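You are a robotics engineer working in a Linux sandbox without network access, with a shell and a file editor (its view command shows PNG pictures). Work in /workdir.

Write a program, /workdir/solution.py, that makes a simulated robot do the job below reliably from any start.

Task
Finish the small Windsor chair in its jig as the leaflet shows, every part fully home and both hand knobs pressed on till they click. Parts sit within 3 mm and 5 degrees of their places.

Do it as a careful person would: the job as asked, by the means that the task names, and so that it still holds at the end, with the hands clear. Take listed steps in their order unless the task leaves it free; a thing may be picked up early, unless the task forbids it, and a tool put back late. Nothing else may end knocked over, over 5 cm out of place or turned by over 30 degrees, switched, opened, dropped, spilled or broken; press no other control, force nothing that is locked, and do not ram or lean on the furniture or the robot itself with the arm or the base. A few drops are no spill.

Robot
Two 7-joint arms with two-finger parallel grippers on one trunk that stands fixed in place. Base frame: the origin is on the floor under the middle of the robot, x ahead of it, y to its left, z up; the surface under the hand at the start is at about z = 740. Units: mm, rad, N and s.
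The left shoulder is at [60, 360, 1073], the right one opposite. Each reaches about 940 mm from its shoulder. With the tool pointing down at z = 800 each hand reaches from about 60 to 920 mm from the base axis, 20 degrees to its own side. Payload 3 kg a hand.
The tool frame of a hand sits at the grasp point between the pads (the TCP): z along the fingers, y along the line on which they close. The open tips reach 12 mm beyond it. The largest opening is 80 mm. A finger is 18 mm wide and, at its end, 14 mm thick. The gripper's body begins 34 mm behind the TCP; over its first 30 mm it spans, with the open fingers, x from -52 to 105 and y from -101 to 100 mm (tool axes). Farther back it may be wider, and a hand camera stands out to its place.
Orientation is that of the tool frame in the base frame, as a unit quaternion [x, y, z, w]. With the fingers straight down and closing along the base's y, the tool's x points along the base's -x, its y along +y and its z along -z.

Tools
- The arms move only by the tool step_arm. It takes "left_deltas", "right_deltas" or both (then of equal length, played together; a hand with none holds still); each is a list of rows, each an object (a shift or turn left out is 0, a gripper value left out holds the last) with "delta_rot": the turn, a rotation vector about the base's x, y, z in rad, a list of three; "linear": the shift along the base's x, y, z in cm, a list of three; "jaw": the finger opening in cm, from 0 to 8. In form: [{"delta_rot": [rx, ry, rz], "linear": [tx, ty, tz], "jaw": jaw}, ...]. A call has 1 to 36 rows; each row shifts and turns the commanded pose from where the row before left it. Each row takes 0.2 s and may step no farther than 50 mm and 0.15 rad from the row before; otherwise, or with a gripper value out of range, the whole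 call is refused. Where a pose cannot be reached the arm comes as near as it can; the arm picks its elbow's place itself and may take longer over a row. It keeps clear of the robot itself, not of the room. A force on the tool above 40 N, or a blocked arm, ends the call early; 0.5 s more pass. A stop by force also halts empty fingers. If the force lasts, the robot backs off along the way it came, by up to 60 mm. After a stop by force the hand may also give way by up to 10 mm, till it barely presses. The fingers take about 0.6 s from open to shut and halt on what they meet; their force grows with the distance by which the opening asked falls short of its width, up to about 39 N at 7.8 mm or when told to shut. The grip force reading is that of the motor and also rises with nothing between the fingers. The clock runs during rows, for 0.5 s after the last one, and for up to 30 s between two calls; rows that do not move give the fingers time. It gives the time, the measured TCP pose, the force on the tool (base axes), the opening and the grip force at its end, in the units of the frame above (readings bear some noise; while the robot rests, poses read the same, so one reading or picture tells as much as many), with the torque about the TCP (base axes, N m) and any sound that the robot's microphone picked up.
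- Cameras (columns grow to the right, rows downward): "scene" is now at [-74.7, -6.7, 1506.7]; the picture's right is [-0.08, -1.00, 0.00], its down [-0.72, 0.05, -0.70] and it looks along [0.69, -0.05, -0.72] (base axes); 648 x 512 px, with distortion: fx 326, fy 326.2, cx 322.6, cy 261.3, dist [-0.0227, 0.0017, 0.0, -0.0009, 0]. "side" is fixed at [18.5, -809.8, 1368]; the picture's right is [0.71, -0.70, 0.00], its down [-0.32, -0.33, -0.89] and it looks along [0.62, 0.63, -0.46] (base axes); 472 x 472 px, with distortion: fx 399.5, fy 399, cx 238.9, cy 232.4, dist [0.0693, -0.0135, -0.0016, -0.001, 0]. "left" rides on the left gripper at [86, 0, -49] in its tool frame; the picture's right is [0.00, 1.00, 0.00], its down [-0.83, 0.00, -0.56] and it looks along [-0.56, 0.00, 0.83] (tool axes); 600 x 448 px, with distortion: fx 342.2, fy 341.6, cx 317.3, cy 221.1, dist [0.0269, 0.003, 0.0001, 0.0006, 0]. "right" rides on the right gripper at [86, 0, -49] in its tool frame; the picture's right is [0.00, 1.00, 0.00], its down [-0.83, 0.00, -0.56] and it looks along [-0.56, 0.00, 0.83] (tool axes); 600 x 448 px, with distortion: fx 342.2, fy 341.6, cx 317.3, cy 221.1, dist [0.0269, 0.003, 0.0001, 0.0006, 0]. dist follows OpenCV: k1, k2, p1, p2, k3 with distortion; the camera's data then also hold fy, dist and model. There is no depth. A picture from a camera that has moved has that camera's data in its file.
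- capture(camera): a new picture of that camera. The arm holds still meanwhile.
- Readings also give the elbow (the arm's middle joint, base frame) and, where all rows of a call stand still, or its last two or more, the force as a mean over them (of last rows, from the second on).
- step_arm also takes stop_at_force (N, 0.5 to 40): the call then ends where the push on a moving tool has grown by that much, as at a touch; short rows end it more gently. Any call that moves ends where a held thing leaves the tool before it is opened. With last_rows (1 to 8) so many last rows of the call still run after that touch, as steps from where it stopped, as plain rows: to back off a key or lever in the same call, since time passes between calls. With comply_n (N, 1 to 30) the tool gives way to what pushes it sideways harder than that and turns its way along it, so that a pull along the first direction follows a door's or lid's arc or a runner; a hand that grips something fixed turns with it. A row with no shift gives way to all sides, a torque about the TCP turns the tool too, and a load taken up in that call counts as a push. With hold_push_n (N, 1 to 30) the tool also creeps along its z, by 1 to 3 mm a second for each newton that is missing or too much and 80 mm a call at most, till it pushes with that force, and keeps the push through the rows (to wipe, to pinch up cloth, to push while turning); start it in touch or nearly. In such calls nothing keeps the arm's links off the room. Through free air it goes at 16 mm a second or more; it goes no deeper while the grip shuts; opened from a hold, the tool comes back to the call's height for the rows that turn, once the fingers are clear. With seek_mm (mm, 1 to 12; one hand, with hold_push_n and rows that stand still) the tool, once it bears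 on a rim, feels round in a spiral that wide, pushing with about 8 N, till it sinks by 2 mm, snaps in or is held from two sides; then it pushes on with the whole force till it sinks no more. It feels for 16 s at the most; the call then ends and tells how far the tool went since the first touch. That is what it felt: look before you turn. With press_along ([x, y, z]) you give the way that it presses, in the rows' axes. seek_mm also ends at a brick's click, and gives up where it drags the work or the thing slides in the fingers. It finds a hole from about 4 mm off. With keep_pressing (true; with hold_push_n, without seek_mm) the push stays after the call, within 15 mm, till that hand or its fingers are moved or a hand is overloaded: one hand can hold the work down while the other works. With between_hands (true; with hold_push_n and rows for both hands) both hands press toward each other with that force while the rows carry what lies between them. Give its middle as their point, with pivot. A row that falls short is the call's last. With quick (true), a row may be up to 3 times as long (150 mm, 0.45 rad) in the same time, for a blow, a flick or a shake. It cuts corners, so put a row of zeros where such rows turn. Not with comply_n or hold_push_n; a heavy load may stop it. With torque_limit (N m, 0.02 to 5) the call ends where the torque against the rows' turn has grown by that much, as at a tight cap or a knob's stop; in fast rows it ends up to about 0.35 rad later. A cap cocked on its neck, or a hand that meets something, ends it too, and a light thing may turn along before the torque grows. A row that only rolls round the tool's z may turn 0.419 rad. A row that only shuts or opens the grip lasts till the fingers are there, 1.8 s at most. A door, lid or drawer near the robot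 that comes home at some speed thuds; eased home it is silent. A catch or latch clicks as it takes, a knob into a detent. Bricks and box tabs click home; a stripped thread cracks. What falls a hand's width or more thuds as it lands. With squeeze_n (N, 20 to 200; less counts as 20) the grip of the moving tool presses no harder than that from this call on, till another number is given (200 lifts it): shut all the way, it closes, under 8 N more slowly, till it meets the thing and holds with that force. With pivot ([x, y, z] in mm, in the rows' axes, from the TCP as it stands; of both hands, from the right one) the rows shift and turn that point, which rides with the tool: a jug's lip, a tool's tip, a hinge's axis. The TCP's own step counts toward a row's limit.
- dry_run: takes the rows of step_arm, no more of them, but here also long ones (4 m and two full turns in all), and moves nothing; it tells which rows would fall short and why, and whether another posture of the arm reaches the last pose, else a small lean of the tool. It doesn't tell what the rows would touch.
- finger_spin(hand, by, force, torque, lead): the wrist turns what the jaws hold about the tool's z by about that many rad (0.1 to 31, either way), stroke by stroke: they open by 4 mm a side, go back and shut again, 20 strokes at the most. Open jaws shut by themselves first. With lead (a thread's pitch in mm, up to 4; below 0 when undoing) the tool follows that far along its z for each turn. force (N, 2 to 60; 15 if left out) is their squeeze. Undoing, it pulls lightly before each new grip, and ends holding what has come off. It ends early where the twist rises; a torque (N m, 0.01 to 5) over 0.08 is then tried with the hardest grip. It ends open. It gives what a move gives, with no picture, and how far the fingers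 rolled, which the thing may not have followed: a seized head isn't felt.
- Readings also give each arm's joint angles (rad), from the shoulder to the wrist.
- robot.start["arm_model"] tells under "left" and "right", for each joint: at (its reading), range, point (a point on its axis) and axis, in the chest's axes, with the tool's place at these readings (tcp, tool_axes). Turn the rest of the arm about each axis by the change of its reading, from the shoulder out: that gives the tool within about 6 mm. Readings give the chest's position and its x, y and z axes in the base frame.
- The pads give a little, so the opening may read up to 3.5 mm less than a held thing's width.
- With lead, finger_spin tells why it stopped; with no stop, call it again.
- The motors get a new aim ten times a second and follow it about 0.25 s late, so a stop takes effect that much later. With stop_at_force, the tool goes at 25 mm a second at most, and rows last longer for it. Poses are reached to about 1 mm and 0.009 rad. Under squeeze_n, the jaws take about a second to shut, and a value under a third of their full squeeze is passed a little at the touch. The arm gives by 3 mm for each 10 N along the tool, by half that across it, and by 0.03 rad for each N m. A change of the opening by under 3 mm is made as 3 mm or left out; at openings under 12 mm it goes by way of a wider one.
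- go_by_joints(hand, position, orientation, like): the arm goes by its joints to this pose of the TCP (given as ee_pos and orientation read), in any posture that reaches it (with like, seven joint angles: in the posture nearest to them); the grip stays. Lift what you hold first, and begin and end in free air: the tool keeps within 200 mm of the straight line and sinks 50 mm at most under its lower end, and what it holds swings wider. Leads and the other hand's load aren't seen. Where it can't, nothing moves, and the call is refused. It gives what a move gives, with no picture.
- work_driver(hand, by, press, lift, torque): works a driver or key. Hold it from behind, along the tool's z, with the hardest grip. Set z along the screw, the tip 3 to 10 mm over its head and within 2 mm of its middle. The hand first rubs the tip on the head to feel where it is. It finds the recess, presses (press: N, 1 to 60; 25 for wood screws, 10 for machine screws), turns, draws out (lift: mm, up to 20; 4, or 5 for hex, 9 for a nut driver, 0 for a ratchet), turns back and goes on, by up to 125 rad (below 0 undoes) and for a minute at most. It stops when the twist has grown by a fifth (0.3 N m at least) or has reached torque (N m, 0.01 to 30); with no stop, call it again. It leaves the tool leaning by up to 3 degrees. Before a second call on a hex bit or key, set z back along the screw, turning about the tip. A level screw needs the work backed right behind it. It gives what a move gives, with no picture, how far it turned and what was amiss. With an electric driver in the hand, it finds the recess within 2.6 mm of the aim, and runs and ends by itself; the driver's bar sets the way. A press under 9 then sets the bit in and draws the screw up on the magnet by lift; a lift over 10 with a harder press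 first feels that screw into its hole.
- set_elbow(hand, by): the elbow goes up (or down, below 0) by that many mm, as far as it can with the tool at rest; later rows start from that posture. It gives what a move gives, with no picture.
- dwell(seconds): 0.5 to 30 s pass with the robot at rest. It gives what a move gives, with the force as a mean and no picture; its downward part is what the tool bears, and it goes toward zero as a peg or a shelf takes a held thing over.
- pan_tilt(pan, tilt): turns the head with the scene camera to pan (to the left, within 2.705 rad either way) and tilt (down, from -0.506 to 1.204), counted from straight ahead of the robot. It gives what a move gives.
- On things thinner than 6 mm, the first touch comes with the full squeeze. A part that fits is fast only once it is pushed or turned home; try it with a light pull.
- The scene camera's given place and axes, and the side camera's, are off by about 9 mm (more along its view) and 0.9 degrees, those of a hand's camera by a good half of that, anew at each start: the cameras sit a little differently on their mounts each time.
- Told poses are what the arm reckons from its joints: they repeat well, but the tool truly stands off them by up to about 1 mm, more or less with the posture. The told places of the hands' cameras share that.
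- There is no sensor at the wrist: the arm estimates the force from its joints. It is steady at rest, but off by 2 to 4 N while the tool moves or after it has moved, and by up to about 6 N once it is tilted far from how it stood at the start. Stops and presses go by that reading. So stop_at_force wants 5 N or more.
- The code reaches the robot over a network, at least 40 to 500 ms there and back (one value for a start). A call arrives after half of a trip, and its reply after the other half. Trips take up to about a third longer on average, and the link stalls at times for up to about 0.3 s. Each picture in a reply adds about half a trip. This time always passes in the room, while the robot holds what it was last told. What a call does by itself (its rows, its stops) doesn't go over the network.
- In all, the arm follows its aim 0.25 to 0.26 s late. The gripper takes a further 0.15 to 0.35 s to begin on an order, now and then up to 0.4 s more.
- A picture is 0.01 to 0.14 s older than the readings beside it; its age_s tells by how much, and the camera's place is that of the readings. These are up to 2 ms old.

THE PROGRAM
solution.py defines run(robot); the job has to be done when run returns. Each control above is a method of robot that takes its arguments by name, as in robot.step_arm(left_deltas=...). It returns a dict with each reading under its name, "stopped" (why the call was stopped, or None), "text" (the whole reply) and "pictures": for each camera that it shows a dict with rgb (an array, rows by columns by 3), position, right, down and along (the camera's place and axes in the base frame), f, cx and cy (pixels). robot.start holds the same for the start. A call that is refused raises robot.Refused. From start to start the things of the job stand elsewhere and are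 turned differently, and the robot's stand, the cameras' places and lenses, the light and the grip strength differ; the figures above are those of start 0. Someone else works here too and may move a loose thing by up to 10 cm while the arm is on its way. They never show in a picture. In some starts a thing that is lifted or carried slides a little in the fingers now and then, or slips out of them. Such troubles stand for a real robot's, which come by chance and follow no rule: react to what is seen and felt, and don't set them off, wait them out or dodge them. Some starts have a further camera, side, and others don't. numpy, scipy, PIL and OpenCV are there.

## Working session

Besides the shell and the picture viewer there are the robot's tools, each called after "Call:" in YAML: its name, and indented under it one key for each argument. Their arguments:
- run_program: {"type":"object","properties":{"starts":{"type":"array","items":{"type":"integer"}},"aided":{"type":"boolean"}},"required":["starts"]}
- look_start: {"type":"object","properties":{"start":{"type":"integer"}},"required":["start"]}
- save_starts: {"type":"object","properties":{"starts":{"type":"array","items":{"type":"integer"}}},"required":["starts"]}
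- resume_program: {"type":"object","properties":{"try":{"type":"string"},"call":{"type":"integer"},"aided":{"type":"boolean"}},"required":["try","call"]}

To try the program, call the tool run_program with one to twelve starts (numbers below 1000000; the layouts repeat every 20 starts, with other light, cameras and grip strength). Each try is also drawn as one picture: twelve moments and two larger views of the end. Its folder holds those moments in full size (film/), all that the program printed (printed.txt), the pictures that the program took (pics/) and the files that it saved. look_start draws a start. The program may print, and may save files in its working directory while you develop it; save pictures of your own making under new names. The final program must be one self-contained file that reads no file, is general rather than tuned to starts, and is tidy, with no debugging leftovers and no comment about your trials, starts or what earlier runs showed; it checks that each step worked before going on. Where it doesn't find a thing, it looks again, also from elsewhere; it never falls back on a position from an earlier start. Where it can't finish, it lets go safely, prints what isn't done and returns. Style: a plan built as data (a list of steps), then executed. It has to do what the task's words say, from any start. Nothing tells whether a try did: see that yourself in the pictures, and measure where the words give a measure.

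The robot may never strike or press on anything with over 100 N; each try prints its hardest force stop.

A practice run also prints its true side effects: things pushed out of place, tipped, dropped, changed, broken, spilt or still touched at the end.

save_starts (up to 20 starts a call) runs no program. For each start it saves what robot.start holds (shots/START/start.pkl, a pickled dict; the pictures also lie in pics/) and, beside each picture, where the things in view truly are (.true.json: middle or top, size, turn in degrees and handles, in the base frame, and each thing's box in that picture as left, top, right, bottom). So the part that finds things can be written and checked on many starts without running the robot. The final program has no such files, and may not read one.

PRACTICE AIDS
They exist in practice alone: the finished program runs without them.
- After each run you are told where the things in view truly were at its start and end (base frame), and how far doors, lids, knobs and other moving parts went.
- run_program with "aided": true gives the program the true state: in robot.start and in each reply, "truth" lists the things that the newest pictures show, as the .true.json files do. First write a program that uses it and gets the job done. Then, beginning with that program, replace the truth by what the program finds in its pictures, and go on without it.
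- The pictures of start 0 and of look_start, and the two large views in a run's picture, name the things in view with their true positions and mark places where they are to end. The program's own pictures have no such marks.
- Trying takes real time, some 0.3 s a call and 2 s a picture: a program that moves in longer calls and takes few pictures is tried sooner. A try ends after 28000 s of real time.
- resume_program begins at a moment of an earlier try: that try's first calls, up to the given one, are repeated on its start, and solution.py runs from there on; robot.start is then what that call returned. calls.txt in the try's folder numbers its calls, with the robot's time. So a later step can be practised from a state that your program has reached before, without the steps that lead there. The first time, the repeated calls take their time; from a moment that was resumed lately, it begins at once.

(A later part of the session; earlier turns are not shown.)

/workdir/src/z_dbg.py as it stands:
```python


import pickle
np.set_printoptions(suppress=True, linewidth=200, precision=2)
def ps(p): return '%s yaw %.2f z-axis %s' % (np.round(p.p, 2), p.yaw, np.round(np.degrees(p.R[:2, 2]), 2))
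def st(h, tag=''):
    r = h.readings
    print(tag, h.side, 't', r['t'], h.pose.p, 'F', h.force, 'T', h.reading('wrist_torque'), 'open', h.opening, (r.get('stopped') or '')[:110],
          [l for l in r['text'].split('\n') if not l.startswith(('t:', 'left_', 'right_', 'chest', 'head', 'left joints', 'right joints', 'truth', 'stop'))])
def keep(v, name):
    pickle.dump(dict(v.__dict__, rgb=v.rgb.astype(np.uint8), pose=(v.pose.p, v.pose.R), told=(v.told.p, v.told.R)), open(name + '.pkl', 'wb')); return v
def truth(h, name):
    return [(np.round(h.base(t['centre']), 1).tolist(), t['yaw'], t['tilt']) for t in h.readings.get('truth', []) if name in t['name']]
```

Call:
run_program:
  starts: [4,15,10,8]

```text
start 4: the program ran to its end; ended at 69 s after 45 calls; force stops 0; side effects: none; picture: runs/010_start4/film.png
truly, at the start (base frame, mm): long spindle middle [750.0, 253.0, 835.0], turned -88.0 degrees; long spindle middle [751.0, 208.0, 835.0], turned -88.0 degrees; long spindle middle [753.0, 163.0, 835.0], turned -88.0 degrees; long spindle middle [754.0, 118.0, 835.0], turned -88.0 degrees; long spindle middle [755.0, 73.0, 835.0], turned -88.0 degrees; short spindle middle [696.0, 229.0, 789.0], turned -88.0 degrees; short spindle middle [697.0, 184.0, 789.0], turned -88.0 degrees; short spindle middle [698.0, 139.0, 789.0], turned -88.0 degrees; short spindle middle [700.0, 94.0, 789.0], turned -88.0 degrees; arm post middle [641.0, 205.0, 793.0], turned -88.0 degrees; arm post middle [644.0, 115.0, 793.0], turned -88.0 degrees; bent arm rail middle [749.0, -403.0, 749.0], turned 92.0 degrees; curved crest rail middle [522.0, -421.0, 755.0], turned 30.0 degrees; walnut leg wedge middle [539.0, 115.0, 759.0], turned -102.0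 degrees; walnut leg wedge middle [531.0, 76.0, 759.0], turned -102.0 degrees; walnut leg wedge middle [523.0, 37.0, 759.0], turned -102.0 degrees
truly, at the end (base frame, mm): long spindle middle [750.0, 253.0, 835.0], turned -88.0 degrees; long spindle middle [751.0, 208.0, 835.0], turned -88.0 degrees; long spindle middle [753.0, 163.0, 835.0], turned -88.0 degrees; long spindle middle [754.0, 118.0, 835.0], turned -88.0 degrees; long spindle middle [755.0, 73.0, 835.0], turned -88.0 degrees; short spindle middle [696.0, 229.0, 789.0], turned -88.0 degrees; short spindle middle [697.0, 184.0, 789.0], turned -88.0 degrees; short spindle middle [698.0, 139.0, 789.0], turned -88.0 degrees; short spindle middle [700.0, 94.0, 789.0], turned -88.0 degrees; arm post middle [641.0, 205.0, 793.0], turned -88.0 degrees; arm post middle [644.0, 115.0, 793.0], turned -88.0 degrees; bent arm rail middle [749.0, -403.0, 749.0], turned 92.0 degrees; curved crest rail middle [522.0, -421.0, 755.0], turned 30.0 degrees; walnut leg wedge middle [539.0, 115.0, 759.0], turned -102.0 degrees; walnut leg wedge middle [531.0, 76.0, 759.0], turned -102.0 degrees; walnut leg wedge middle [523.0, 37.0, 759.0], turned -102.0 degrees
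0.5772879123687744 [ 662.5 -140.     0. ] yaw 0.00 z-axis [0. 0.]
skip 1 1.69
skip 3 3.04
skip 4 2.42
skip 5 1.09
left 5 [ 662.22 -149.43  874.34] yaw -0.01 z-axis [-0.    0.01]
right 9 [ 660.9  -148.99  873.95] yaw 0.02 z-axis [ 0.01 -0.  ]

start 15: the program ran to its end; ended at 67 s after 53 calls; force stops 0; side effects: none; picture: runs/010_start15/film.png
truly, at the start (base frame, mm): long spindle middle [500.0, 433.0, 835.0], turned -68.0 degrees; long spindle middle [517.0, 391.0, 835.0], turned -68.0 degrees; long spindle middle [533.0, 349.0, 835.0], turned -68.0 degrees; long spindle middle [550.0, 308.0, 835.0], turned -68.0 degrees; long spindle middle [567.0, 266.0, 835.0], turned -68.0 degrees; short spindle middle [457.0, 392.0, 789.0], turned -68.0 degrees; short spindle middle [474.0, 350.0, 789.0], turned -68.0 degrees; short spindle middle [491.0, 308.0, 789.0], turned -68.0 degrees; short spindle middle [507.0, 266.0, 789.0], turned -68.0 degrees; arm post middle [415.0, 350.0, 793.0], turned -68.0 degrees; arm post middle [448.0, 267.0, 793.0], turned -68.0 degrees; bent arm rail middle [534.0, -245.0, 758.0], turned -93.0 degrees; curved crest rail middle [334.0, -166.0, 755.0], turned -62.0 degrees; walnut leg wedge middle [306.0, 420.0, 759.0], turned -88.0 degrees; walnut leg wedge middle [307.0, 380.0, 759.0], turned -88.0 degrees; walnut leg wedge middle [308.0, 340.0, 759.0], turned -88.0 degrees
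truly, at the end (base frame, mm): long spindle middle [500.0, 433.0, 835.0], turned -68.0 degrees; long spindle middle [517.0, 391.0, 835.0], turned -68.0 degrees; long spindle middle [533.0, 349.0, 835.0], turned -68.0 degrees; long spindle middle [550.0, 308.0, 835.0], turned -68.0 degrees; long spindle middle [567.0, 266.0, 835.0], turned -68.0 degrees; short spindle middle [457.0, 392.0, 789.0], turned -68.0 degrees; short spindle middle [474.0, 350.0, 789.0], turned -68.0 degrees; short spindle middle [491.0, 308.0, 789.0], turned -68.0 degrees; short spindle middle [507.0, 266.0, 789.0], turned -68.0 degrees; arm post middle [415.0, 350.0, 793.0], turned -68.0 degrees; arm post middle [448.0, 267.0, 793.0], turned -68.0 degrees; bent arm rail middle [534.0, -245.0, 758.0], turned -93.0 degrees; curved crest rail middle [334.0, -166.0, 755.0], turned -62.0 degrees; walnut leg wedge middle [306.0, 420.0, 759.0], turned -88.0 degrees; walnut leg wedge middle [307.0, 380.0, 759.0], turned -88.0 degrees; walnut leg wedge middle [308.0, 340.0, 759.0], turned -88.0 degrees
0.6779631972312927 [437.5  50.    0. ] yaw 0.00 z-axis [0. 0.]
left 9 [461.89  50.07 874.86] yaw -0.02 z-axis [-0. -0.]
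right 9 [462.12  51.3  874.96] yaw 0.04 z-axis [ 0.   -0.01]

start 10: the program ran to its end; ended at 77 s after 53 calls; force stops 0; side effects: none; picture: runs/010_start10/film.png
truly, at the start (base frame, mm): long spindle middle [685.0, 253.0, 835.0], turned -99.0 degrees; long spindle middle [678.0, 209.0, 835.0], turned -99.0 degrees; long spindle middle [671.0, 164.0, 835.0], turned -99.0 degrees; long spindle middle [665.0, 120.0, 835.0], turned -99.0 degrees; long spindle middle [658.0, 75.0, 835.0], turned -99.0 degrees; short spindle middle [627.0, 239.0, 789.0], turned -99.0 degrees; short spindle middle [620.0, 195.0, 789.0], turned -99.0 degrees; short spindle middle [614.0, 150.0, 789.0], turned -99.0 degrees; short spindle middle [607.0, 106.0, 789.0], turned -99.0 degrees; arm post middle [569.0, 225.0, 793.0], turned -99.0 degrees; arm post middle [556.0, 136.0, 793.0], turned -99.0 degrees; bent arm rail middle [605.0, -422.0, 752.0], turned -171.0 degrees; curved crest rail middle [441.0, -397.0, 755.0], turned -92.0 degrees; walnut leg wedge middle [426.0, 281.0, 759.0], turned -127.0 degrees; walnut leg wedge middle [401.0, 249.0, 759.0], turned -127.0 degrees; walnut leg wedge middle [377.0, 218.0, 759.0], turned -127.0 degrees
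truly, at the end (base frame, mm): long spindle middle [685.0, 253.0, 835.0], turned -99.0 degrees; long spindle middle [678.0, 209.0, 835.0], turned -99.0 degrees; long spindle middle [671.0, 164.0, 835.0], turned -99.0 degrees; long spindle middle [665.0, 120.0, 835.0], turned -99.0 degrees; long spindle middle [658.0, 75.0, 835.0], turned -99.0 degrees; short spindle middle [627.0, 239.0, 789.0], turned -99.0 degrees; short spindle middle [620.0, 195.0, 789.0], turned -99.0 degrees; short spindle middle [614.0, 150.0, 789.0], turned -99.0 degrees; short spindle middle [607.0, 106.0, 789.0], turned -99.0 degrees; arm post middle [569.0, 225.0, 793.0], turned -99.0 degrees; arm post middle [556.0, 136.0, 793.0], turned -99.0 degrees; bent arm rail middle [605.0, -422.0, 752.0], turned -171.0 degrees; curved crest rail middle [441.0, -397.0, 755.0], turned -92.0 degrees; walnut leg wedge middle [426.0, 281.0, 759.0], turned -127.0 degrees; walnut leg wedge middle [401.0, 249.0, 759.0], turned -127.0 degrees; walnut leg wedge middle [377.0, 218.0, 759.0], turned -127.0 degrees
0.5925363302230835 [505. -95.   0.] yaw 0.00 z-axis [0. 0.]
left 9 [ 512.44 -100.91  875.74] yaw -0.16 z-axis [-0.    0.01]
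right 9 [ 511.64 -101.22  874.52] yaw 0.03 z-axis [-0.01  0.01]

start 8: the program ran to its end; ended at 76 s after 53 calls; force stops 0; side effects: none; picture: runs/010_start8/film.png
truly, at the start (base frame, mm): long spindle middle [558.0, 395.0, 835.0], turned -83.0 degrees; long spindle middle [564.0, 351.0, 835.0], turned -83.0 degrees; long spindle middle [570.0, 306.0, 835.0], turned -83.0 degrees; long spindle middle [576.0, 261.0, 835.0], turned -83.0 degrees; long spindle middle [582.0, 217.0, 835.0], turned -83.0 degrees; short spindle middle [507.0, 366.0, 789.0], turned -83.0 degrees; short spindle middle [513.0, 321.0, 789.0], turned -83.0 degrees; short spindle middle [518.0, 277.0, 789.0], turned -83.0 degrees; short spindle middle [524.0, 232.0, 789.0], turned -83.0 degrees; arm post middle [455.0, 336.0, 793.0], turned -83.0 degrees; arm post middle [467.0, 247.0, 793.0], turned -83.0 degrees; bent arm rail middle [613.0, -265.0, 749.0], turned 95.0 degrees; curved crest rail middle [391.0, -397.0, 755.0], turned 3.0 degrees; walnut leg wedge middle [352.0, 324.0, 759.0], turned -93.0 degrees; walnut leg wedge middle [350.0, 284.0, 759.0], turned -93.0 degrees; walnut leg wedge middle [347.0, 244.0, 759.0], turned -93.0 degrees
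truly, at the end (base frame, mm): long spindle middle [558.0, 395.0, 835.0], turned -83.0 degrees; long spindle middle [564.0, 351.0, 835.0], turned -83.0 degrees; long spindle middle [570.0, 306.0, 835.0], turned -83.0 degrees; long spindle middle [576.0, 261.0, 835.0], turned -83.0 degrees; long spindle middle [582.0, 217.0, 835.0], turned -83.0 degrees; short spindle middle [507.0, 366.0, 789.0], turned -83.0 degrees; short spindle middle [513.0, 321.0, 789.0], turned -83.0 degrees; short spindle middle [518.0, 277.0, 789.0], turned -83.0 degrees; short spindle middle [524.0, 232.0, 789.0], turned -83.0 degrees; arm post middle [455.0, 336.0, 793.0], turned -83.0 degrees; arm post middle [467.0, 247.0, 793.0], turned -83.0 degrees; bent arm rail middle [613.0, -265.0, 749.0], turned 95.0 degrees; curved crest rail middle [391.0, -397.0, 755.0], turned 3.0 degrees; walnut leg wedge middle [352.0, 324.0, 759.0], turned -93.0 degrees; walnut leg wedge middle [350.0, 284.0, 759.0], turned -93.0 degrees; walnut leg wedge middle [347.0, 244.0, 759.0], turned -93.0 degrees
0.6610172986984253 [512.5   2.5   0. ] yaw 3.00 z-axis [0. 0.]
left 9 [513.43  -0.   876.61] yaw -0.14 z-axis [-0.03  0.01]
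right 9 [512.78   0.03 874.47] yaw -0.07 z-axis [-0.  0.]
```

```bash
cd /workdir && cat mk.sh && cat src/a_geom.py src/b_kit.py
```

```text
#!/bin/bash
cat /workdir/src/[a-y]_*.py /workdir/src/z_dbg.py $1 > /workdir/solution.py
import itertools
from dataclasses import dataclass, field
from functools import cached_property

import cv2
import numpy as np
from scipy import fft, ndimage
from scipy.optimize import least_squares
from scipy.spatial import cKDTree
from scipy.spatial.transform import Rotation

X, Y, Z = np.eye(3)


# ---------------------------------------------------------------- poses

def unit(v):
    v = np.asarray(v, float)
    return v / np.maximum(np.linalg.norm(v, axis=-1, keepdims=True), 1e-12)


def turn(rotvec):
    return Rotation.from_rotvec(rotvec).as_matrix()


def about(axis, degrees):
    return turn(np.asarray(axis, float) * np.radians(degrees))


def wrap(degrees):
    return (degrees + 180) % 360 - 180


def bearing(v):
    return float(np.degrees(np.arctan2(v[1], v[0])))


def angle_between(a, b):
    return float(np.degrees(np.arccos(np.clip(unit(a) @ unit(b), -1, 1))))


def swing(a, b):
    """The smallest turn that takes direction a to direction b."""
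    axis = np.cross(a, b)
    return about(unit(axis) if np.linalg.norm(axis) > 1e-9 else X, angle_between(a, b))


class Pose:
    """A place p (mm) and axes R; pose(points) maps points out of that frame."""

    def __init__(self, p=(0, 0, 0), R=np.eye(3)):
        self.p, self.R = np.array(p, float), np.array(R, float)

    def __call__(self, points):
        return np.asarray(points, float) @ self.R.T + self.p

    def __mul__(self, other):
        return Pose(self(other.p), self.R @ other.R)

    def inverse(self):
        return Pose(-self.p @ self.R, self.R.T)

    def local(self, points):
        return (np.asarray(points, float) - self.p) @ self.R

    def shifted(self, by):
        return Pose(self.p + by, self.R)

    def nudged(self, d):
        return Pose(self.p + d[:3], turn(d[3:]) @ self.R)

    def to(self, other):
        """Shift and rotation vector that lead to the other pose."""
        return np.r_[other.p - self.p, Rotation.from_matrix(other.R @ self.R.T).as_rotvec()]

    @property
    def yaw(self):
        return bearing(self.R[:, 0])

    @property
    def lean(self):
        return angle_between(self.R[:, 2], Z)


def level(x, y, z, yaw=0.0):
    return Pose((x, y, z), about(Z, yaw))


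def hand_axes(azimuth, tilt=0.0):
    """Fingers down, then tipped toward the azimuth by tilt; the camera trails behind."""
    return about(Z, azimuth) @ about(Y, -tilt) @ np.diag([-1.0, 1.0, -1.0])


# ---------------------------------------------------------------- shapes

class Solid:
    """A closed surface of stacked rings: bottom to top, each counter-clockwise."""

    def __init__(self, rings):
        v = self.rings = np.asarray(rings, float)
        beside = np.roll(v, -1, 1)
        self.quads = np.stack([v[:-1], beside[:-1], beside[1:], v[1:]], 2)
        self.normals = unit(np.cross(beside[1:] - v[:-1], v[1:] - beside[:-1]))
        self.middles = self.quads.mean(2)

    def contour(self, eye):
        """Ends of the edges between faces turned to and from the eye, with the face in front on their left."""
        front = ((eye - self.middles) * self.normals).sum(-1) > 0
        beside = np.roll(front, -1, 1)
        above = np.vstack([front[1:], front[-1:]])
        q = self.quads
        pairs = [q[front & ~beside][:, [1, 2]], q[~front & beside][:, [2, 1]],
                 q[front & ~above][:, [2, 3]], q[~front & above][:, [3, 2]]]
        return np.concatenate(pairs), q[front]

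    def cloud(self, spacing=6.0):
        """Points spread over the surface."""
        points = []
        for a, b, c, d in self.quads.reshape(-1, 4, 3):
            nu = int(max(np.linalg.norm(b - a), np.linalg.norm(c - d)) / spacing) + 2
            nv = int(max(np.linalg.norm(d - a), np.linalg.norm(c - b)) / spacing) + 2
            points.append(np.linspace(np.linspace(a, b, nu), np.linspace(d, c, nu), nv).reshape(-1, 3))
        points = np.concatenate(points)
        return points[np.unique(np.round(points / (0.6 * spacing)), axis=0, return_index=True)[1]]


def heading(degrees):
    a = np.radians(degrees)
    return np.stack([np.cos(a), np.sin(a), np.zeros_like(a)], -1)


def lathe(profile, at=(0, 0, 0), sides=24):
    """A turned part from (height, radius) pairs."""
    profile = [(profile[0][0], 0)] + list(profile) + [(profile[-1][0], 0)]
    ring = heading(np.arange(sides) * 360 / sides)
    return Solid([ring * r + h * Z + at for h, r in profile])


def slab(profile, at=(0, 0, 0)):
    """A four-sided part from (height, half size in x, half size in y)."""
    profile = [(profile[0][0], 0, 0)] + list(profile) + [(profile[-1][0], 0, 0)]
    corners = np.array([[1, -1, 0], [1, 1, 0], [-1, 1, 0], [-1, -1, 0]])
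    return Solid([corners * (a, b, 0) + h * Z + at for h, a, b in profile])


def box(x, y, z):
    """A block that spans these ranges."""
    return slab([(h, (x[1] - x[0]) / 2, (y[1] - y[0]) / 2) for h in z], (np.mean(x), np.mean(y), 0))


def bow(span, arms, profile):
    """A rail bent round the seat's back, with straight arms and round ends, from (height, half width) pairs."""
    angles = np.linspace(-span, span, int(span / 2.5) + 1)
    line = list(BOW_CENTRE + BOW_RADIUS * heading(angles))
    if arms:
        line = [line[0] - arms * X] + line + [line[-1] - arms * X]
        angles = np.r_[-span, angles, span]
    cap = np.array([45, 90, 135])
    line = np.array(line + line[-1:] * 3 + line[::-1] + line[:1] * 3)
    out = heading(np.r_[angles, span + cap, angles[::-1] + 180, 180 - span + cap])
    profile = [(profile[0][0], 0)] + list(profile) + [(profile[-1][0], 0)]
    return Solid([line + out * w + h * Z for h, w in profile])


# ---------------------------------------------------------------- the kit
# The seat's frame lies in its top, midway between the legs; x points to the back of the chair.

BOW_CENTRE, BOW_RADIUS = np.array([16.0, 0, 0]), 88.0
BENCH = -135.0
LEG_ENDS = np.array([[42, -36, 0], [42, 36, 0], [-42, -52, 0], [-42, 52, 0]], float)
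LONG_HOLES = BOW_CENTRE + BOW_RADIUS * heading(np.array([-40.0, -20, 0, 20, 40]))
SHORT_HOLES = BOW_CENTRE + BOW_RADIUS * heading(np.array([-63.0, 63, -86, 86]))
POST_HOLES = np.array([[-20, -88, 0], [-20, 88, 0]], float)

PALE, CHERRY, WALNUT, LEG_END = (1.3, 0, -1), (1.5, -0.5, -1), (0.6, -0.6, -0.8), (0.3, -1, 0)


@dataclass
class Shape:
    """Solids in the thing's own frame, and the mix of red, green and blue that is stronger on it than around it."""
    solids: list
    tint: tuple

    @cached_property
    def points(self):
        return np.concatenate([s.cloud() for s in self.solids])


def seat_outline():
    half = list(BOW_CENTRE + 105 * heading(np.arange(0.0, 81, 10)))
    half += [(-53, 111, 0), (-69, 106, 0), (-79, 91, 0), (-84, 45, 0)]
    half = np.array(half, float)
    return np.vstack([half, half[:0:-1] * (1, -1, 1)])


SPINDLE_BODY = [(0, 2.8), (1.2, 3.7), (14, 3.9), (38, 6.1), (60, 5.9), (75, 5.2)]
SEAT = Shape([Solid([seat_outline() * s + h * Z for h, s in [(-24, 0), (-24, 1), (0, 1), (0, 0)]])], PALE)
DISCS = Shape([lathe([(-0.01, 9.5), (0, 9.5)], at, 48) for at in LEG_ENDS], LEG_END)
LONG = Shape([lathe(SPINDLE_BODY + [(75, 3.6), (172, 3.6), (178, 1.2)])], PALE)
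SHORT = Shape([lathe(SPINDLE_BODY + [(75, 3.6), (80, 3.5), (85.5, 1.2)])], PALE)
POST = Shape([lathe([(0, 3.8), (1.2, 4.7), (16, 4.7), (16, 6), (20, 8), (25, 6.5), (34, 9), (42, 9), (59, 6.2),
                     (67, 8.6), (73, 8.6), (73, 4.5), (92, 4.5), (95, 2.6)])], CHERRY)
WEDGE = Shape([slab([(0, 0.9, 7), (29, 2.5, 7)])], (-1, -0.5, 0))
KNOB = Shape([lathe([(0, 9.5), (3, 10.5), (8, 10.3), (12, 8.6), (15, 5.6), (17, 1.5)])], WALNUT)
RAIL = Shape([bow(90, 46, [(0, 9.5), (1, 10.5), (11, 10.5), (12, 9.5)])], PALE)
CREST = Shape([bow(53, 0, [(0, 8), (1, 9), (28.5, 9), (30, 7.5)])], PALE)
BLOCK = Shape([slab([(0, 16, 76), (16, 16, 76)])], PALE)
```

```bash
cd /workdir && cat src/c_vision.py src/d_arm.py
```

```text
# ---------------------------------------------------------------- pictures

class View:
    """A picture with its camera. base is the robot's frame; mount corrects the camera's told place."""

    def __init__(self, picture, base=Pose(), mount=Pose()):
        self.rgb = picture["rgb"].astype(np.float32)
        u, _, vt = np.linalg.svd(np.array([picture["right"], picture["down"], picture["along"]], float).T)
        self.told = Pose(picture["position"], u @ vt)
        self.pose = base * self.told * mount
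        self.focal = np.array([picture["f"], picture.get("fy", picture["f"])], float)
        self.centre = np.array([picture["cx"], picture["cy"]], float)
        self.dist = np.array(picture.get("dist", np.zeros(5)), float)
        self.hidden = np.zeros(self.rgb.shape[:2], np.uint8)

    def project(self, points, pose=None):
        q = (pose or self.pose).local(points)
        x, y = np.moveaxis(np.clip(q[..., :2] / np.maximum(q[..., 2:], 1e-3), -3, 3), -1, 0)
        r2 = np.minimum(x * x + y * y, 3)
        k1, k2, p1, p2, k3 = self.dist
        gain = 1 + r2 * (k1 + r2 * (k2 + r2 * k3))
        return self.centre + self.focal * np.stack([x * gain + 2 * p1 * x * y + p2 * (r2 + 2 * x * x),
                                                    y * gain + 2 * p2 * x * y + p1 * (r2 + 2 * y * y)], -1)

    def sample(self, image, pixels, smooth=cv2.INTER_LINEAR):
        pixels = np.asarray(pixels, np.float32)
        return cv2.remap(image, pixels[..., 0], pixels[..., 1], smooth, borderMode=cv2.BORDER_REPLICATE)

    def shows(self, pixels):
        """Which pixels lie in the picture with nothing known in front of them."""
        height, width = self.hidden.shape
        inside = ((pixels > 3) & (pixels < (width - 4, height - 4))).all(-1)
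        u, v = np.moveaxis(np.where(inside[..., None], pixels, 0).round().astype(int), -1, 0)
        return inside & (self.hidden[v, u] == 0)

    def hide(self, shape, pose, rim=2):
        """Leave out the pixels that a known thing covers."""
        mask = np.zeros_like(self.hidden)
        for solid in shape.solids:
            faces = pose(solid.contour(pose.local(self.pose.p))[1])
            faces = faces[(self.pose.local(faces)[..., 2] > 5).all(1)]
            for face in self.project(faces).round().astype(np.int32):
                cv2.fillConvexPoly(mask, face, 1)
        self.hidden = self.hidden | cv2.dilate(mask, np.ones((2 * rim + 1,) * 2, np.uint8))

    def outline(self, shape, pose, spacing=2.0):
        """Points on the thing's silhouette (in its own frame) and the outward directions there (in the picture)."""
        contours = [s.contour(pose.local(self.pose.p)) for s in shape.solids]
        edges, faces = (np.concatenate(c) for c in zip(*contours))
        ends = self.project(pose(edges))
        along = ends[:, 1] - ends[:, 0]
        reached = np.r_[0, np.cumsum(np.linalg.norm(along, axis=1))]
        marks = np.interp(np.arange(spacing / 2, reached[-1], max(spacing, reached[-1] / 600)),
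                          reached, np.arange(len(reached)))
        index, share = marks.astype(int), (marks % 1)[:, None]
        points = edges[index, 0] * (1 - share) + edges[index, 1] * share
        normals = unit(along[index]) @ np.array([[0, 1], [-1, 0]])
        pixels = self.project(pose(points))
        keep = self.shows(pixels)
        if keep.any():
            corner = pixels[keep].min(0) - 4
            mask = np.zeros((3 * (pixels[keep].max(0) + 4 - corner)).astype(int)[::-1], np.uint8)
            for face in (3 * (self.project(pose(faces)) - corner)).round().astype(np.int32):
                cv2.fillConvexPoly(mask, face, 1)
            u, v = (3 * (pixels[keep] + 1.2 * normals[keep] - corner)).round().astype(int).T
            keep[keep] = mask[v, u] == 0
        return points[keep], normals[keep]

    def edges(self, shape, pose, reach):
        """Seeks the thing's edge across its silhouette: points, directions, pixels found and their weights."""
        points, normals = self.outline(shape, pose)
        if len(points) == 0:
            return points, normals, normals, np.zeros(0)
        pixels = self.project(pose(points))
        steps = np.arange(-reach - 2, reach + 2.01, 0.25)
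        across = pixels[:, None] + steps[:, None] * normals[:, None]
        aside = normals[:, None] @ np.array([[0, 0.8], [-0.8, 0]])
        colours = sum(self.sample(self.rgb, across + k * aside, cv2.INTER_CUBIC) for k in (-1, 0, 1)) / 3
        fall = -4 * ndimage.gaussian_filter1d(colours, 2.5, axis=1, order=1, mode="nearest")
        strength = np.linalg.norm(fall, axis=2) if reach < 1.6 else fall @ unit(shape.tint)
        peaks = (strength >= np.roll(strength, 1, 1)) & (strength > np.roll(strength, -1, 1))
        score = np.where(peaks & (np.abs(steps) <= reach), strength, 0) * np.exp(-0.5 * (steps / reach) ** 2)
        rows, best = np.arange(len(points)), np.clip(score.argmax(1), 1, len(steps) - 2)
        a, b, c = (strength[rows, best + k] for k in (-1, 0, 1))
        offset = steps[best] + 0.125 * np.clip((c - a) / np.maximum(2 * b - a - c, 1e-6), -1, 1)
        weight = np.where(score[rows, best] > 0, np.clip((b - 1.5) / 5, 0, 1), 0)
        return points, normals, pixels + offset[:, None] * normals, weight


FLAT = (30, 30, 0.01, 1e-5, 1e-5, 0.5)
FREE = (30, 30, 30, 0.5, 0.5, 0.5)


def misfit(view, pose, edges, camera=None):
    points, normals, found, weight = edges
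    return ((view.project(pose(points), camera) - found) * normals).sum(1) * np.sqrt(weight)


def fit(shape, pose, views, freedom=FLAT, reach=6.0):
    """Moves a shape onto its edges in the views. Gives its pose and the share of its silhouette that is confirmed.

    freedom says how far it may be off: mm along, then rad about, the base axes."""
    freedom, d = np.array(freedom, float), np.zeros(6)
    schedule = [r for r in (reach, reach * 0.7, reach * 0.45) if r > 2] + [2, 2, 1.5, 1.2]
    for r in schedule:
        found = [(v, v.edges(shape, pose.nudged(d * freedom), r)) for v in views]
        if sum(e[3].sum() for _, e in found) < 5:
            return pose, 0.0
        for _ in range(4):
            def errors(q):
                return np.concatenate([misfit(v, pose.nudged(q * freedom), e) for v, e in found])
            e0 = errors(d)
            jacobian = np.stack([(errors(d + 1e-4 * k) - e0) / 1e-4 for k in np.eye(6)], 1)
            weighted = jacobian.T / (1 + (e0 / (0.25 * r)) ** 2) / r ** 2
            d = d - np.linalg.solve(weighted @ jacobian + np.eye(6), weighted @ e0 + d)
    pose = pose.nudged(d * freedom)
    return pose, support(shape, pose, views)


def support(shape, pose, views):
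    """The share of a thing's silhouette that lies on edges in the views."""
    hits = []
    for view in views:
        points, normals, found, weight = view.edges(shape, pose, 1.5)
        hits.append(weight * (np.abs(((view.project(pose(points)) - found) * normals).sum(1)) < 0.9))
    hits = np.concatenate(hits)
    return float(hits.sum() / max(len(hits), 15))


def search(stencil, views, area, yaws, cell=2.5, count=1):
    """Where a thing's level outlines best match the views: a list of (score, pose), the best first.

    stencil holds (polygon, tint) pairs, area is (x from, x to, y from, y to)."""
    xs, ys = np.arange(area[0], area[1], cell), np.arange(area[2], area[3], cell)
    layers = {}
    for polygon, tint in stencil:
        closed = np.vstack([polygon, polygon[:1]]) if len(polygon) > 2 else np.asarray(polygon, float)
        reached = np.r_[0, np.cumsum(np.linalg.norm(np.diff(closed, axis=0), axis=1))]
        marks = np.interp(np.linspace(0, reached[-1], int(reached[-1] / 1.5) + 1, endpoint=False),
                          reached, np.arange(len(reached)))
        index = marks.astype(int)
        along = closed[index + 1] - closed[index]
        layers.setdefault((round(float(closed[0, 2]), 1), tint), []).append(
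            np.hstack([closed[index] + along * (marks % 1)[:, None], np.cross(unit(along), Z)]))
    layers = {key: np.concatenate(value) for key, value in layers.items()}
    radius = int(max(np.linalg.norm(v[:, :2], axis=1).max() for v in layers.values()) / cell) + 2
    size = [cv2.getOptimalDFTSize(len(a) + 2 * radius) for a in (ys, xs)]
    grid = np.stack(np.meshgrid(area[0] + cell * (np.arange(size[1]) - radius),
                                area[2] + cell * (np.arange(size[0]) - radius)), -1)
    fields = {key: fft.rfft2(slopes(views, grid, *key)) for key in layers}
    total = sum(len(v) for v in layers.values())
    best, best_yaw = np.full((len(ys), len(xs)), -1.0), np.zeros((len(ys), len(xs)))
    for yaw in yaws:
        spectrum = 0
        for key, marks in layers.items():
            column, row, _ = (np.round(marks[:, :3] @ about(Z, yaw).T / cell).astype(int) + radius).T
            kernel = np.zeros((2, *size), np.float32)
            for k, weights in enumerate((marks[:, 3:] @ about(Z, yaw).T).T[:2]):
                np.add.at(kernel[k], (row, column), weights / total)
            spectrum = spectrum + (fields[key] * np.conj(fft.rfft2(kernel))).sum(0)
        score = fft.irfft2(spectrum, size)[:len(ys), :len(xs)]
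        best_yaw[score > best] = yaw
        best = np.maximum(best, score)
    found = []
    for _ in range(count):
        row, column = np.unravel_index(best.argmax(), best.shape)
        found.append((float(best[row, column]), level(xs[column], ys[row], 0, best_yaw[row, column])))
        best[np.hypot(xs - xs[column], ys[:, None] - ys[row]) < 15] = -1
    return found


def slopes(views, grid, height, tint):
    """The direction in which a tint falls off, over a level grid, as a mean of the views that show each place."""
    points = np.dstack([grid, np.full(grid.shape[:2], height)])
    total, seen = 0, 0
    for view in views:
        pixels = view.project(points)
        image = cv2.GaussianBlur(np.sqrt(view.rgb) @ np.float32(unit(tint)), (0, 0), 0.7)
        flat = cv2.GaussianBlur(view.sample(image, pixels), (0, 0), 0.7)
        fall = -np.array(np.gradient(flat)[::-1])
        shown = view.shows(pixels)
        total = total + shown * fall / (np.hypot(*fall) + 0.12)
        seen = seen + shown
    return (total / np.maximum(seen, min(len(views), 1.5))).astype(np.float32)


# ---------------------------------------------------------------- hands

CAMERA = Pose((86, 0, -49), np.array([[0, 1, 0], [-0.8264, 0, -0.5631], [-0.5631, 0, 0.8264]]).T)
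BODY = np.array([[(-21, 21), (-102, 102), (-66, -34)], [(-32, 32), (-104, 104), (-112, -66)],
                 [(-53, -20), (-17, 17), (-82, -42)], [(76, 109), (-15, 15), (-82, -47)],
                 [(20, 80), (-8, 8), (-97, -62)], [(-45, 45), (-45, 45), (-295, -105)],
                 [(-28, 28), (0, 92), (-148, -108)]], float)
WRIST_RADIUS = 68.0


def hand_boxes(opening):
    """The hand as blocks in its tool frame: two finger tips, two finger roots, then the body."""
    w = opening / 2
    return np.concatenate([[[(-9, 9), (w, w + 14), (-12, 12)], [(-9, 9), (-w - 14, -w), (-12, 12)],
                            [(-10, 10), (w + 6, w + 26), (-34, -12)], [(-10, 10), (-w - 26, -w - 6), (-34, -12)]], BODY])


def aimed(target, azimuth, elevation, distance, aside=0.0, ahead=0.0):
    """The tool pose from which the hand's camera looks down at a target."""
    R = hand_axes(azimuth, 55.7 - elevation)
    eye = np.asarray(target, float) - R @ CAMERA.R @ (aside, ahead, distance)
    return Pose(eye - R @ CAMERA.p, R)


class Trouble(Exception):
    """Something didn't go as planned."""


class Hand:
    """One arm with its gripper and camera. All poses are in the seat's frame, in which the robot stands at base."""

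    def __init__(self, robot, side, readings):
        self.robot, self.side, self.readings = robot, side, readings
        self.sign = 1 if side == "left" else -1
        self.base, self.mount = Pose(), Pose()
        self.load = None

    def reading(self, name):
        return np.array(self.readings[f"{self.side}_{name}"], float)

    @property
    def pose(self):
        return self.base * Pose(self.reading("ee_pos"), Rotation.from_quat(self.reading("orientation")).as_matrix())

    @property
    def opening(self):
        return float(self.reading("opening"))

    @property
    def force(self):
        return self.base.R @ self.reading("contact_force")

    @property
    def shoulder(self):
        return self.base((60, 360 * self.sign, 1073))

    def shape(self):
        return Shape([box(*b) for b in hand_boxes(self.opening)], PALE)

    def azimuth(self, pose):
        """The hand's heading, counted so that the wrist's end stops don't lie between any two of them."""
        middle = bearing(pose.p - self.shoulder) - 45 * self.sign
        return middle + wrap(bearing(pose.R[:, 1]) - 90 - middle)

    def wrist(self, pose):
        """Where the wrist is in this pose, and the forearm's direction, with the elbow up."""
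        z, shoulder = pose.R[:, 2], self.shoulder
        flange = pose.p - 207 * z
        out = unit((flange - shoulder) * (1, 1, 0))
        across = unit(out - z * (out @ z))
        for _ in range(3):
            line = flange - 88 * across - shoulder
            length = np.clip(np.linalg.norm(line), 150, 719)
            bend = np.arccos((length ** 2 + 392.8 ** 2 - 326.6 ** 2) / (2 * length * 392.8)) + 0.2116
            forearm = turn(unit(np.cross(Z, line)) * bend) @ unit(line)
            across = unit(forearm - z * (forearm @ z) + 0.3 * across)
        return flange - 88 * across, forearm

    def strain(self, pose):
        """How near the arm is to its limits in this pose: 0 is at ease, over 1 out of reach."""
        wrist, forearm = self.wrist(pose)
        line = wrist - self.shoulder
        length, twist = np.linalg.norm(line), self.sign * (self.azimuth(pose) - bearing(pose.p - self.shoulder))
        raised = np.cross(pose.R[:, 2], forearm) @ unit(np.cross(Z, line))
        return max(0, (length - 650) / 55, (330 - length) / 80, (twist - 75) / 32, (-165 - twist) / 32,
                   (raised + 0.1) / 0.6, (330 - self.base.local(pose.p)[0]) / 110)

    def between(self, here, there, pace=45.0):
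        """Evenly spaced poses that lead from here to there."""
        a, b = self.azimuth(here), self.azimuth(there)
        first = about(Z, -a) @ here.R
        rest = Rotation.from_matrix(about(Z, -b) @ there.R @ first.T).as_rotvec()
        angle = np.hypot(np.radians(b - a), np.linalg.norm(rest)) + min(np.radians(abs(b - a)), abs(rest[2]))
        n = int(max(np.linalg.norm(there.p - here.p) / pace, angle / (0.003 * min(pace, 45)))) + 1
        return [Pose(here.p + s * (there.p - here.p), about(Z, a + s * (b - a)) @ turn(s * rest) @ first)
                for s in np.arange(1, n + 1) / n]

    def row(self, step):
        return {"linear": list(step[:3] @ self.base.R / 10), "delta_rot": list(step[3:] @ self.base.R)}

    def call(self, control, **arguments):
        reply = getattr(self.robot, control)(**arguments)
        self.readings.update(reply)
        return reply

    def play(self, rows, **options):
        for first in range(0, len(rows), 36):
            reply = self.call("step_arm", **{f"{self.side}_deltas": rows[first:first + 36]}, **options)
            if reply["stopped"]:
                break
        return reply

    def go(self, *poses, pace=45.0, jaw=None):
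        """Moves through the poses at pace mm a row and makes sure that the hand has arrived."""
        path = [self.pose]
        for there in poses:
            path += self.between(path[-1], there, pace)
        rows = [self.row(a.to(b)) for a, b in zip(path, path[1:])] + [self.row(np.zeros(6))]
        if jaw is not None:
            rows[0]["jaw"] = jaw / 10
        reply = self.play(rows)
        off = self.pose.to(path[-1])
        if reply["stopped"] or np.linalg.norm(off[:3]) > 8 or np.linalg.norm(off[3:]) > 0.08:
            raise Trouble(f"the {self.side} hand didn't arrive: {reply['stopped'] or 'out of reach'}")

    def shift(self, by, pace=45.0, **options):
        """Shifts the hand without turning it."""
        n = int(np.linalg.norm(by) / pace) + 1
        return self.play([self.row(np.r_[by, 0, 0, 0] / n)] * n, **options)

    def settle(self, target, point=(0, 0, 0), within=0.35):
        """Shifts the hand till a point that rides with it is at the target."""
        for _ in range(3):
            off = target - self.pose(point)
            if np.linalg.norm(off * (1, 1, 0.4)) < within:
                break
            self.shift(off)

    def grip(self, opening, **options):
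        return self.play([{"jaw": opening / 10}], **options)

    def look(self):
        view = View(self.call("capture", camera=self.side)["pictures"][self.side], self.base, self.mount)
        view.hide(Shape([box(*b) for b in hand_boxes(self.opening)[:4]], PALE), self.pose, 5)
        return view
```

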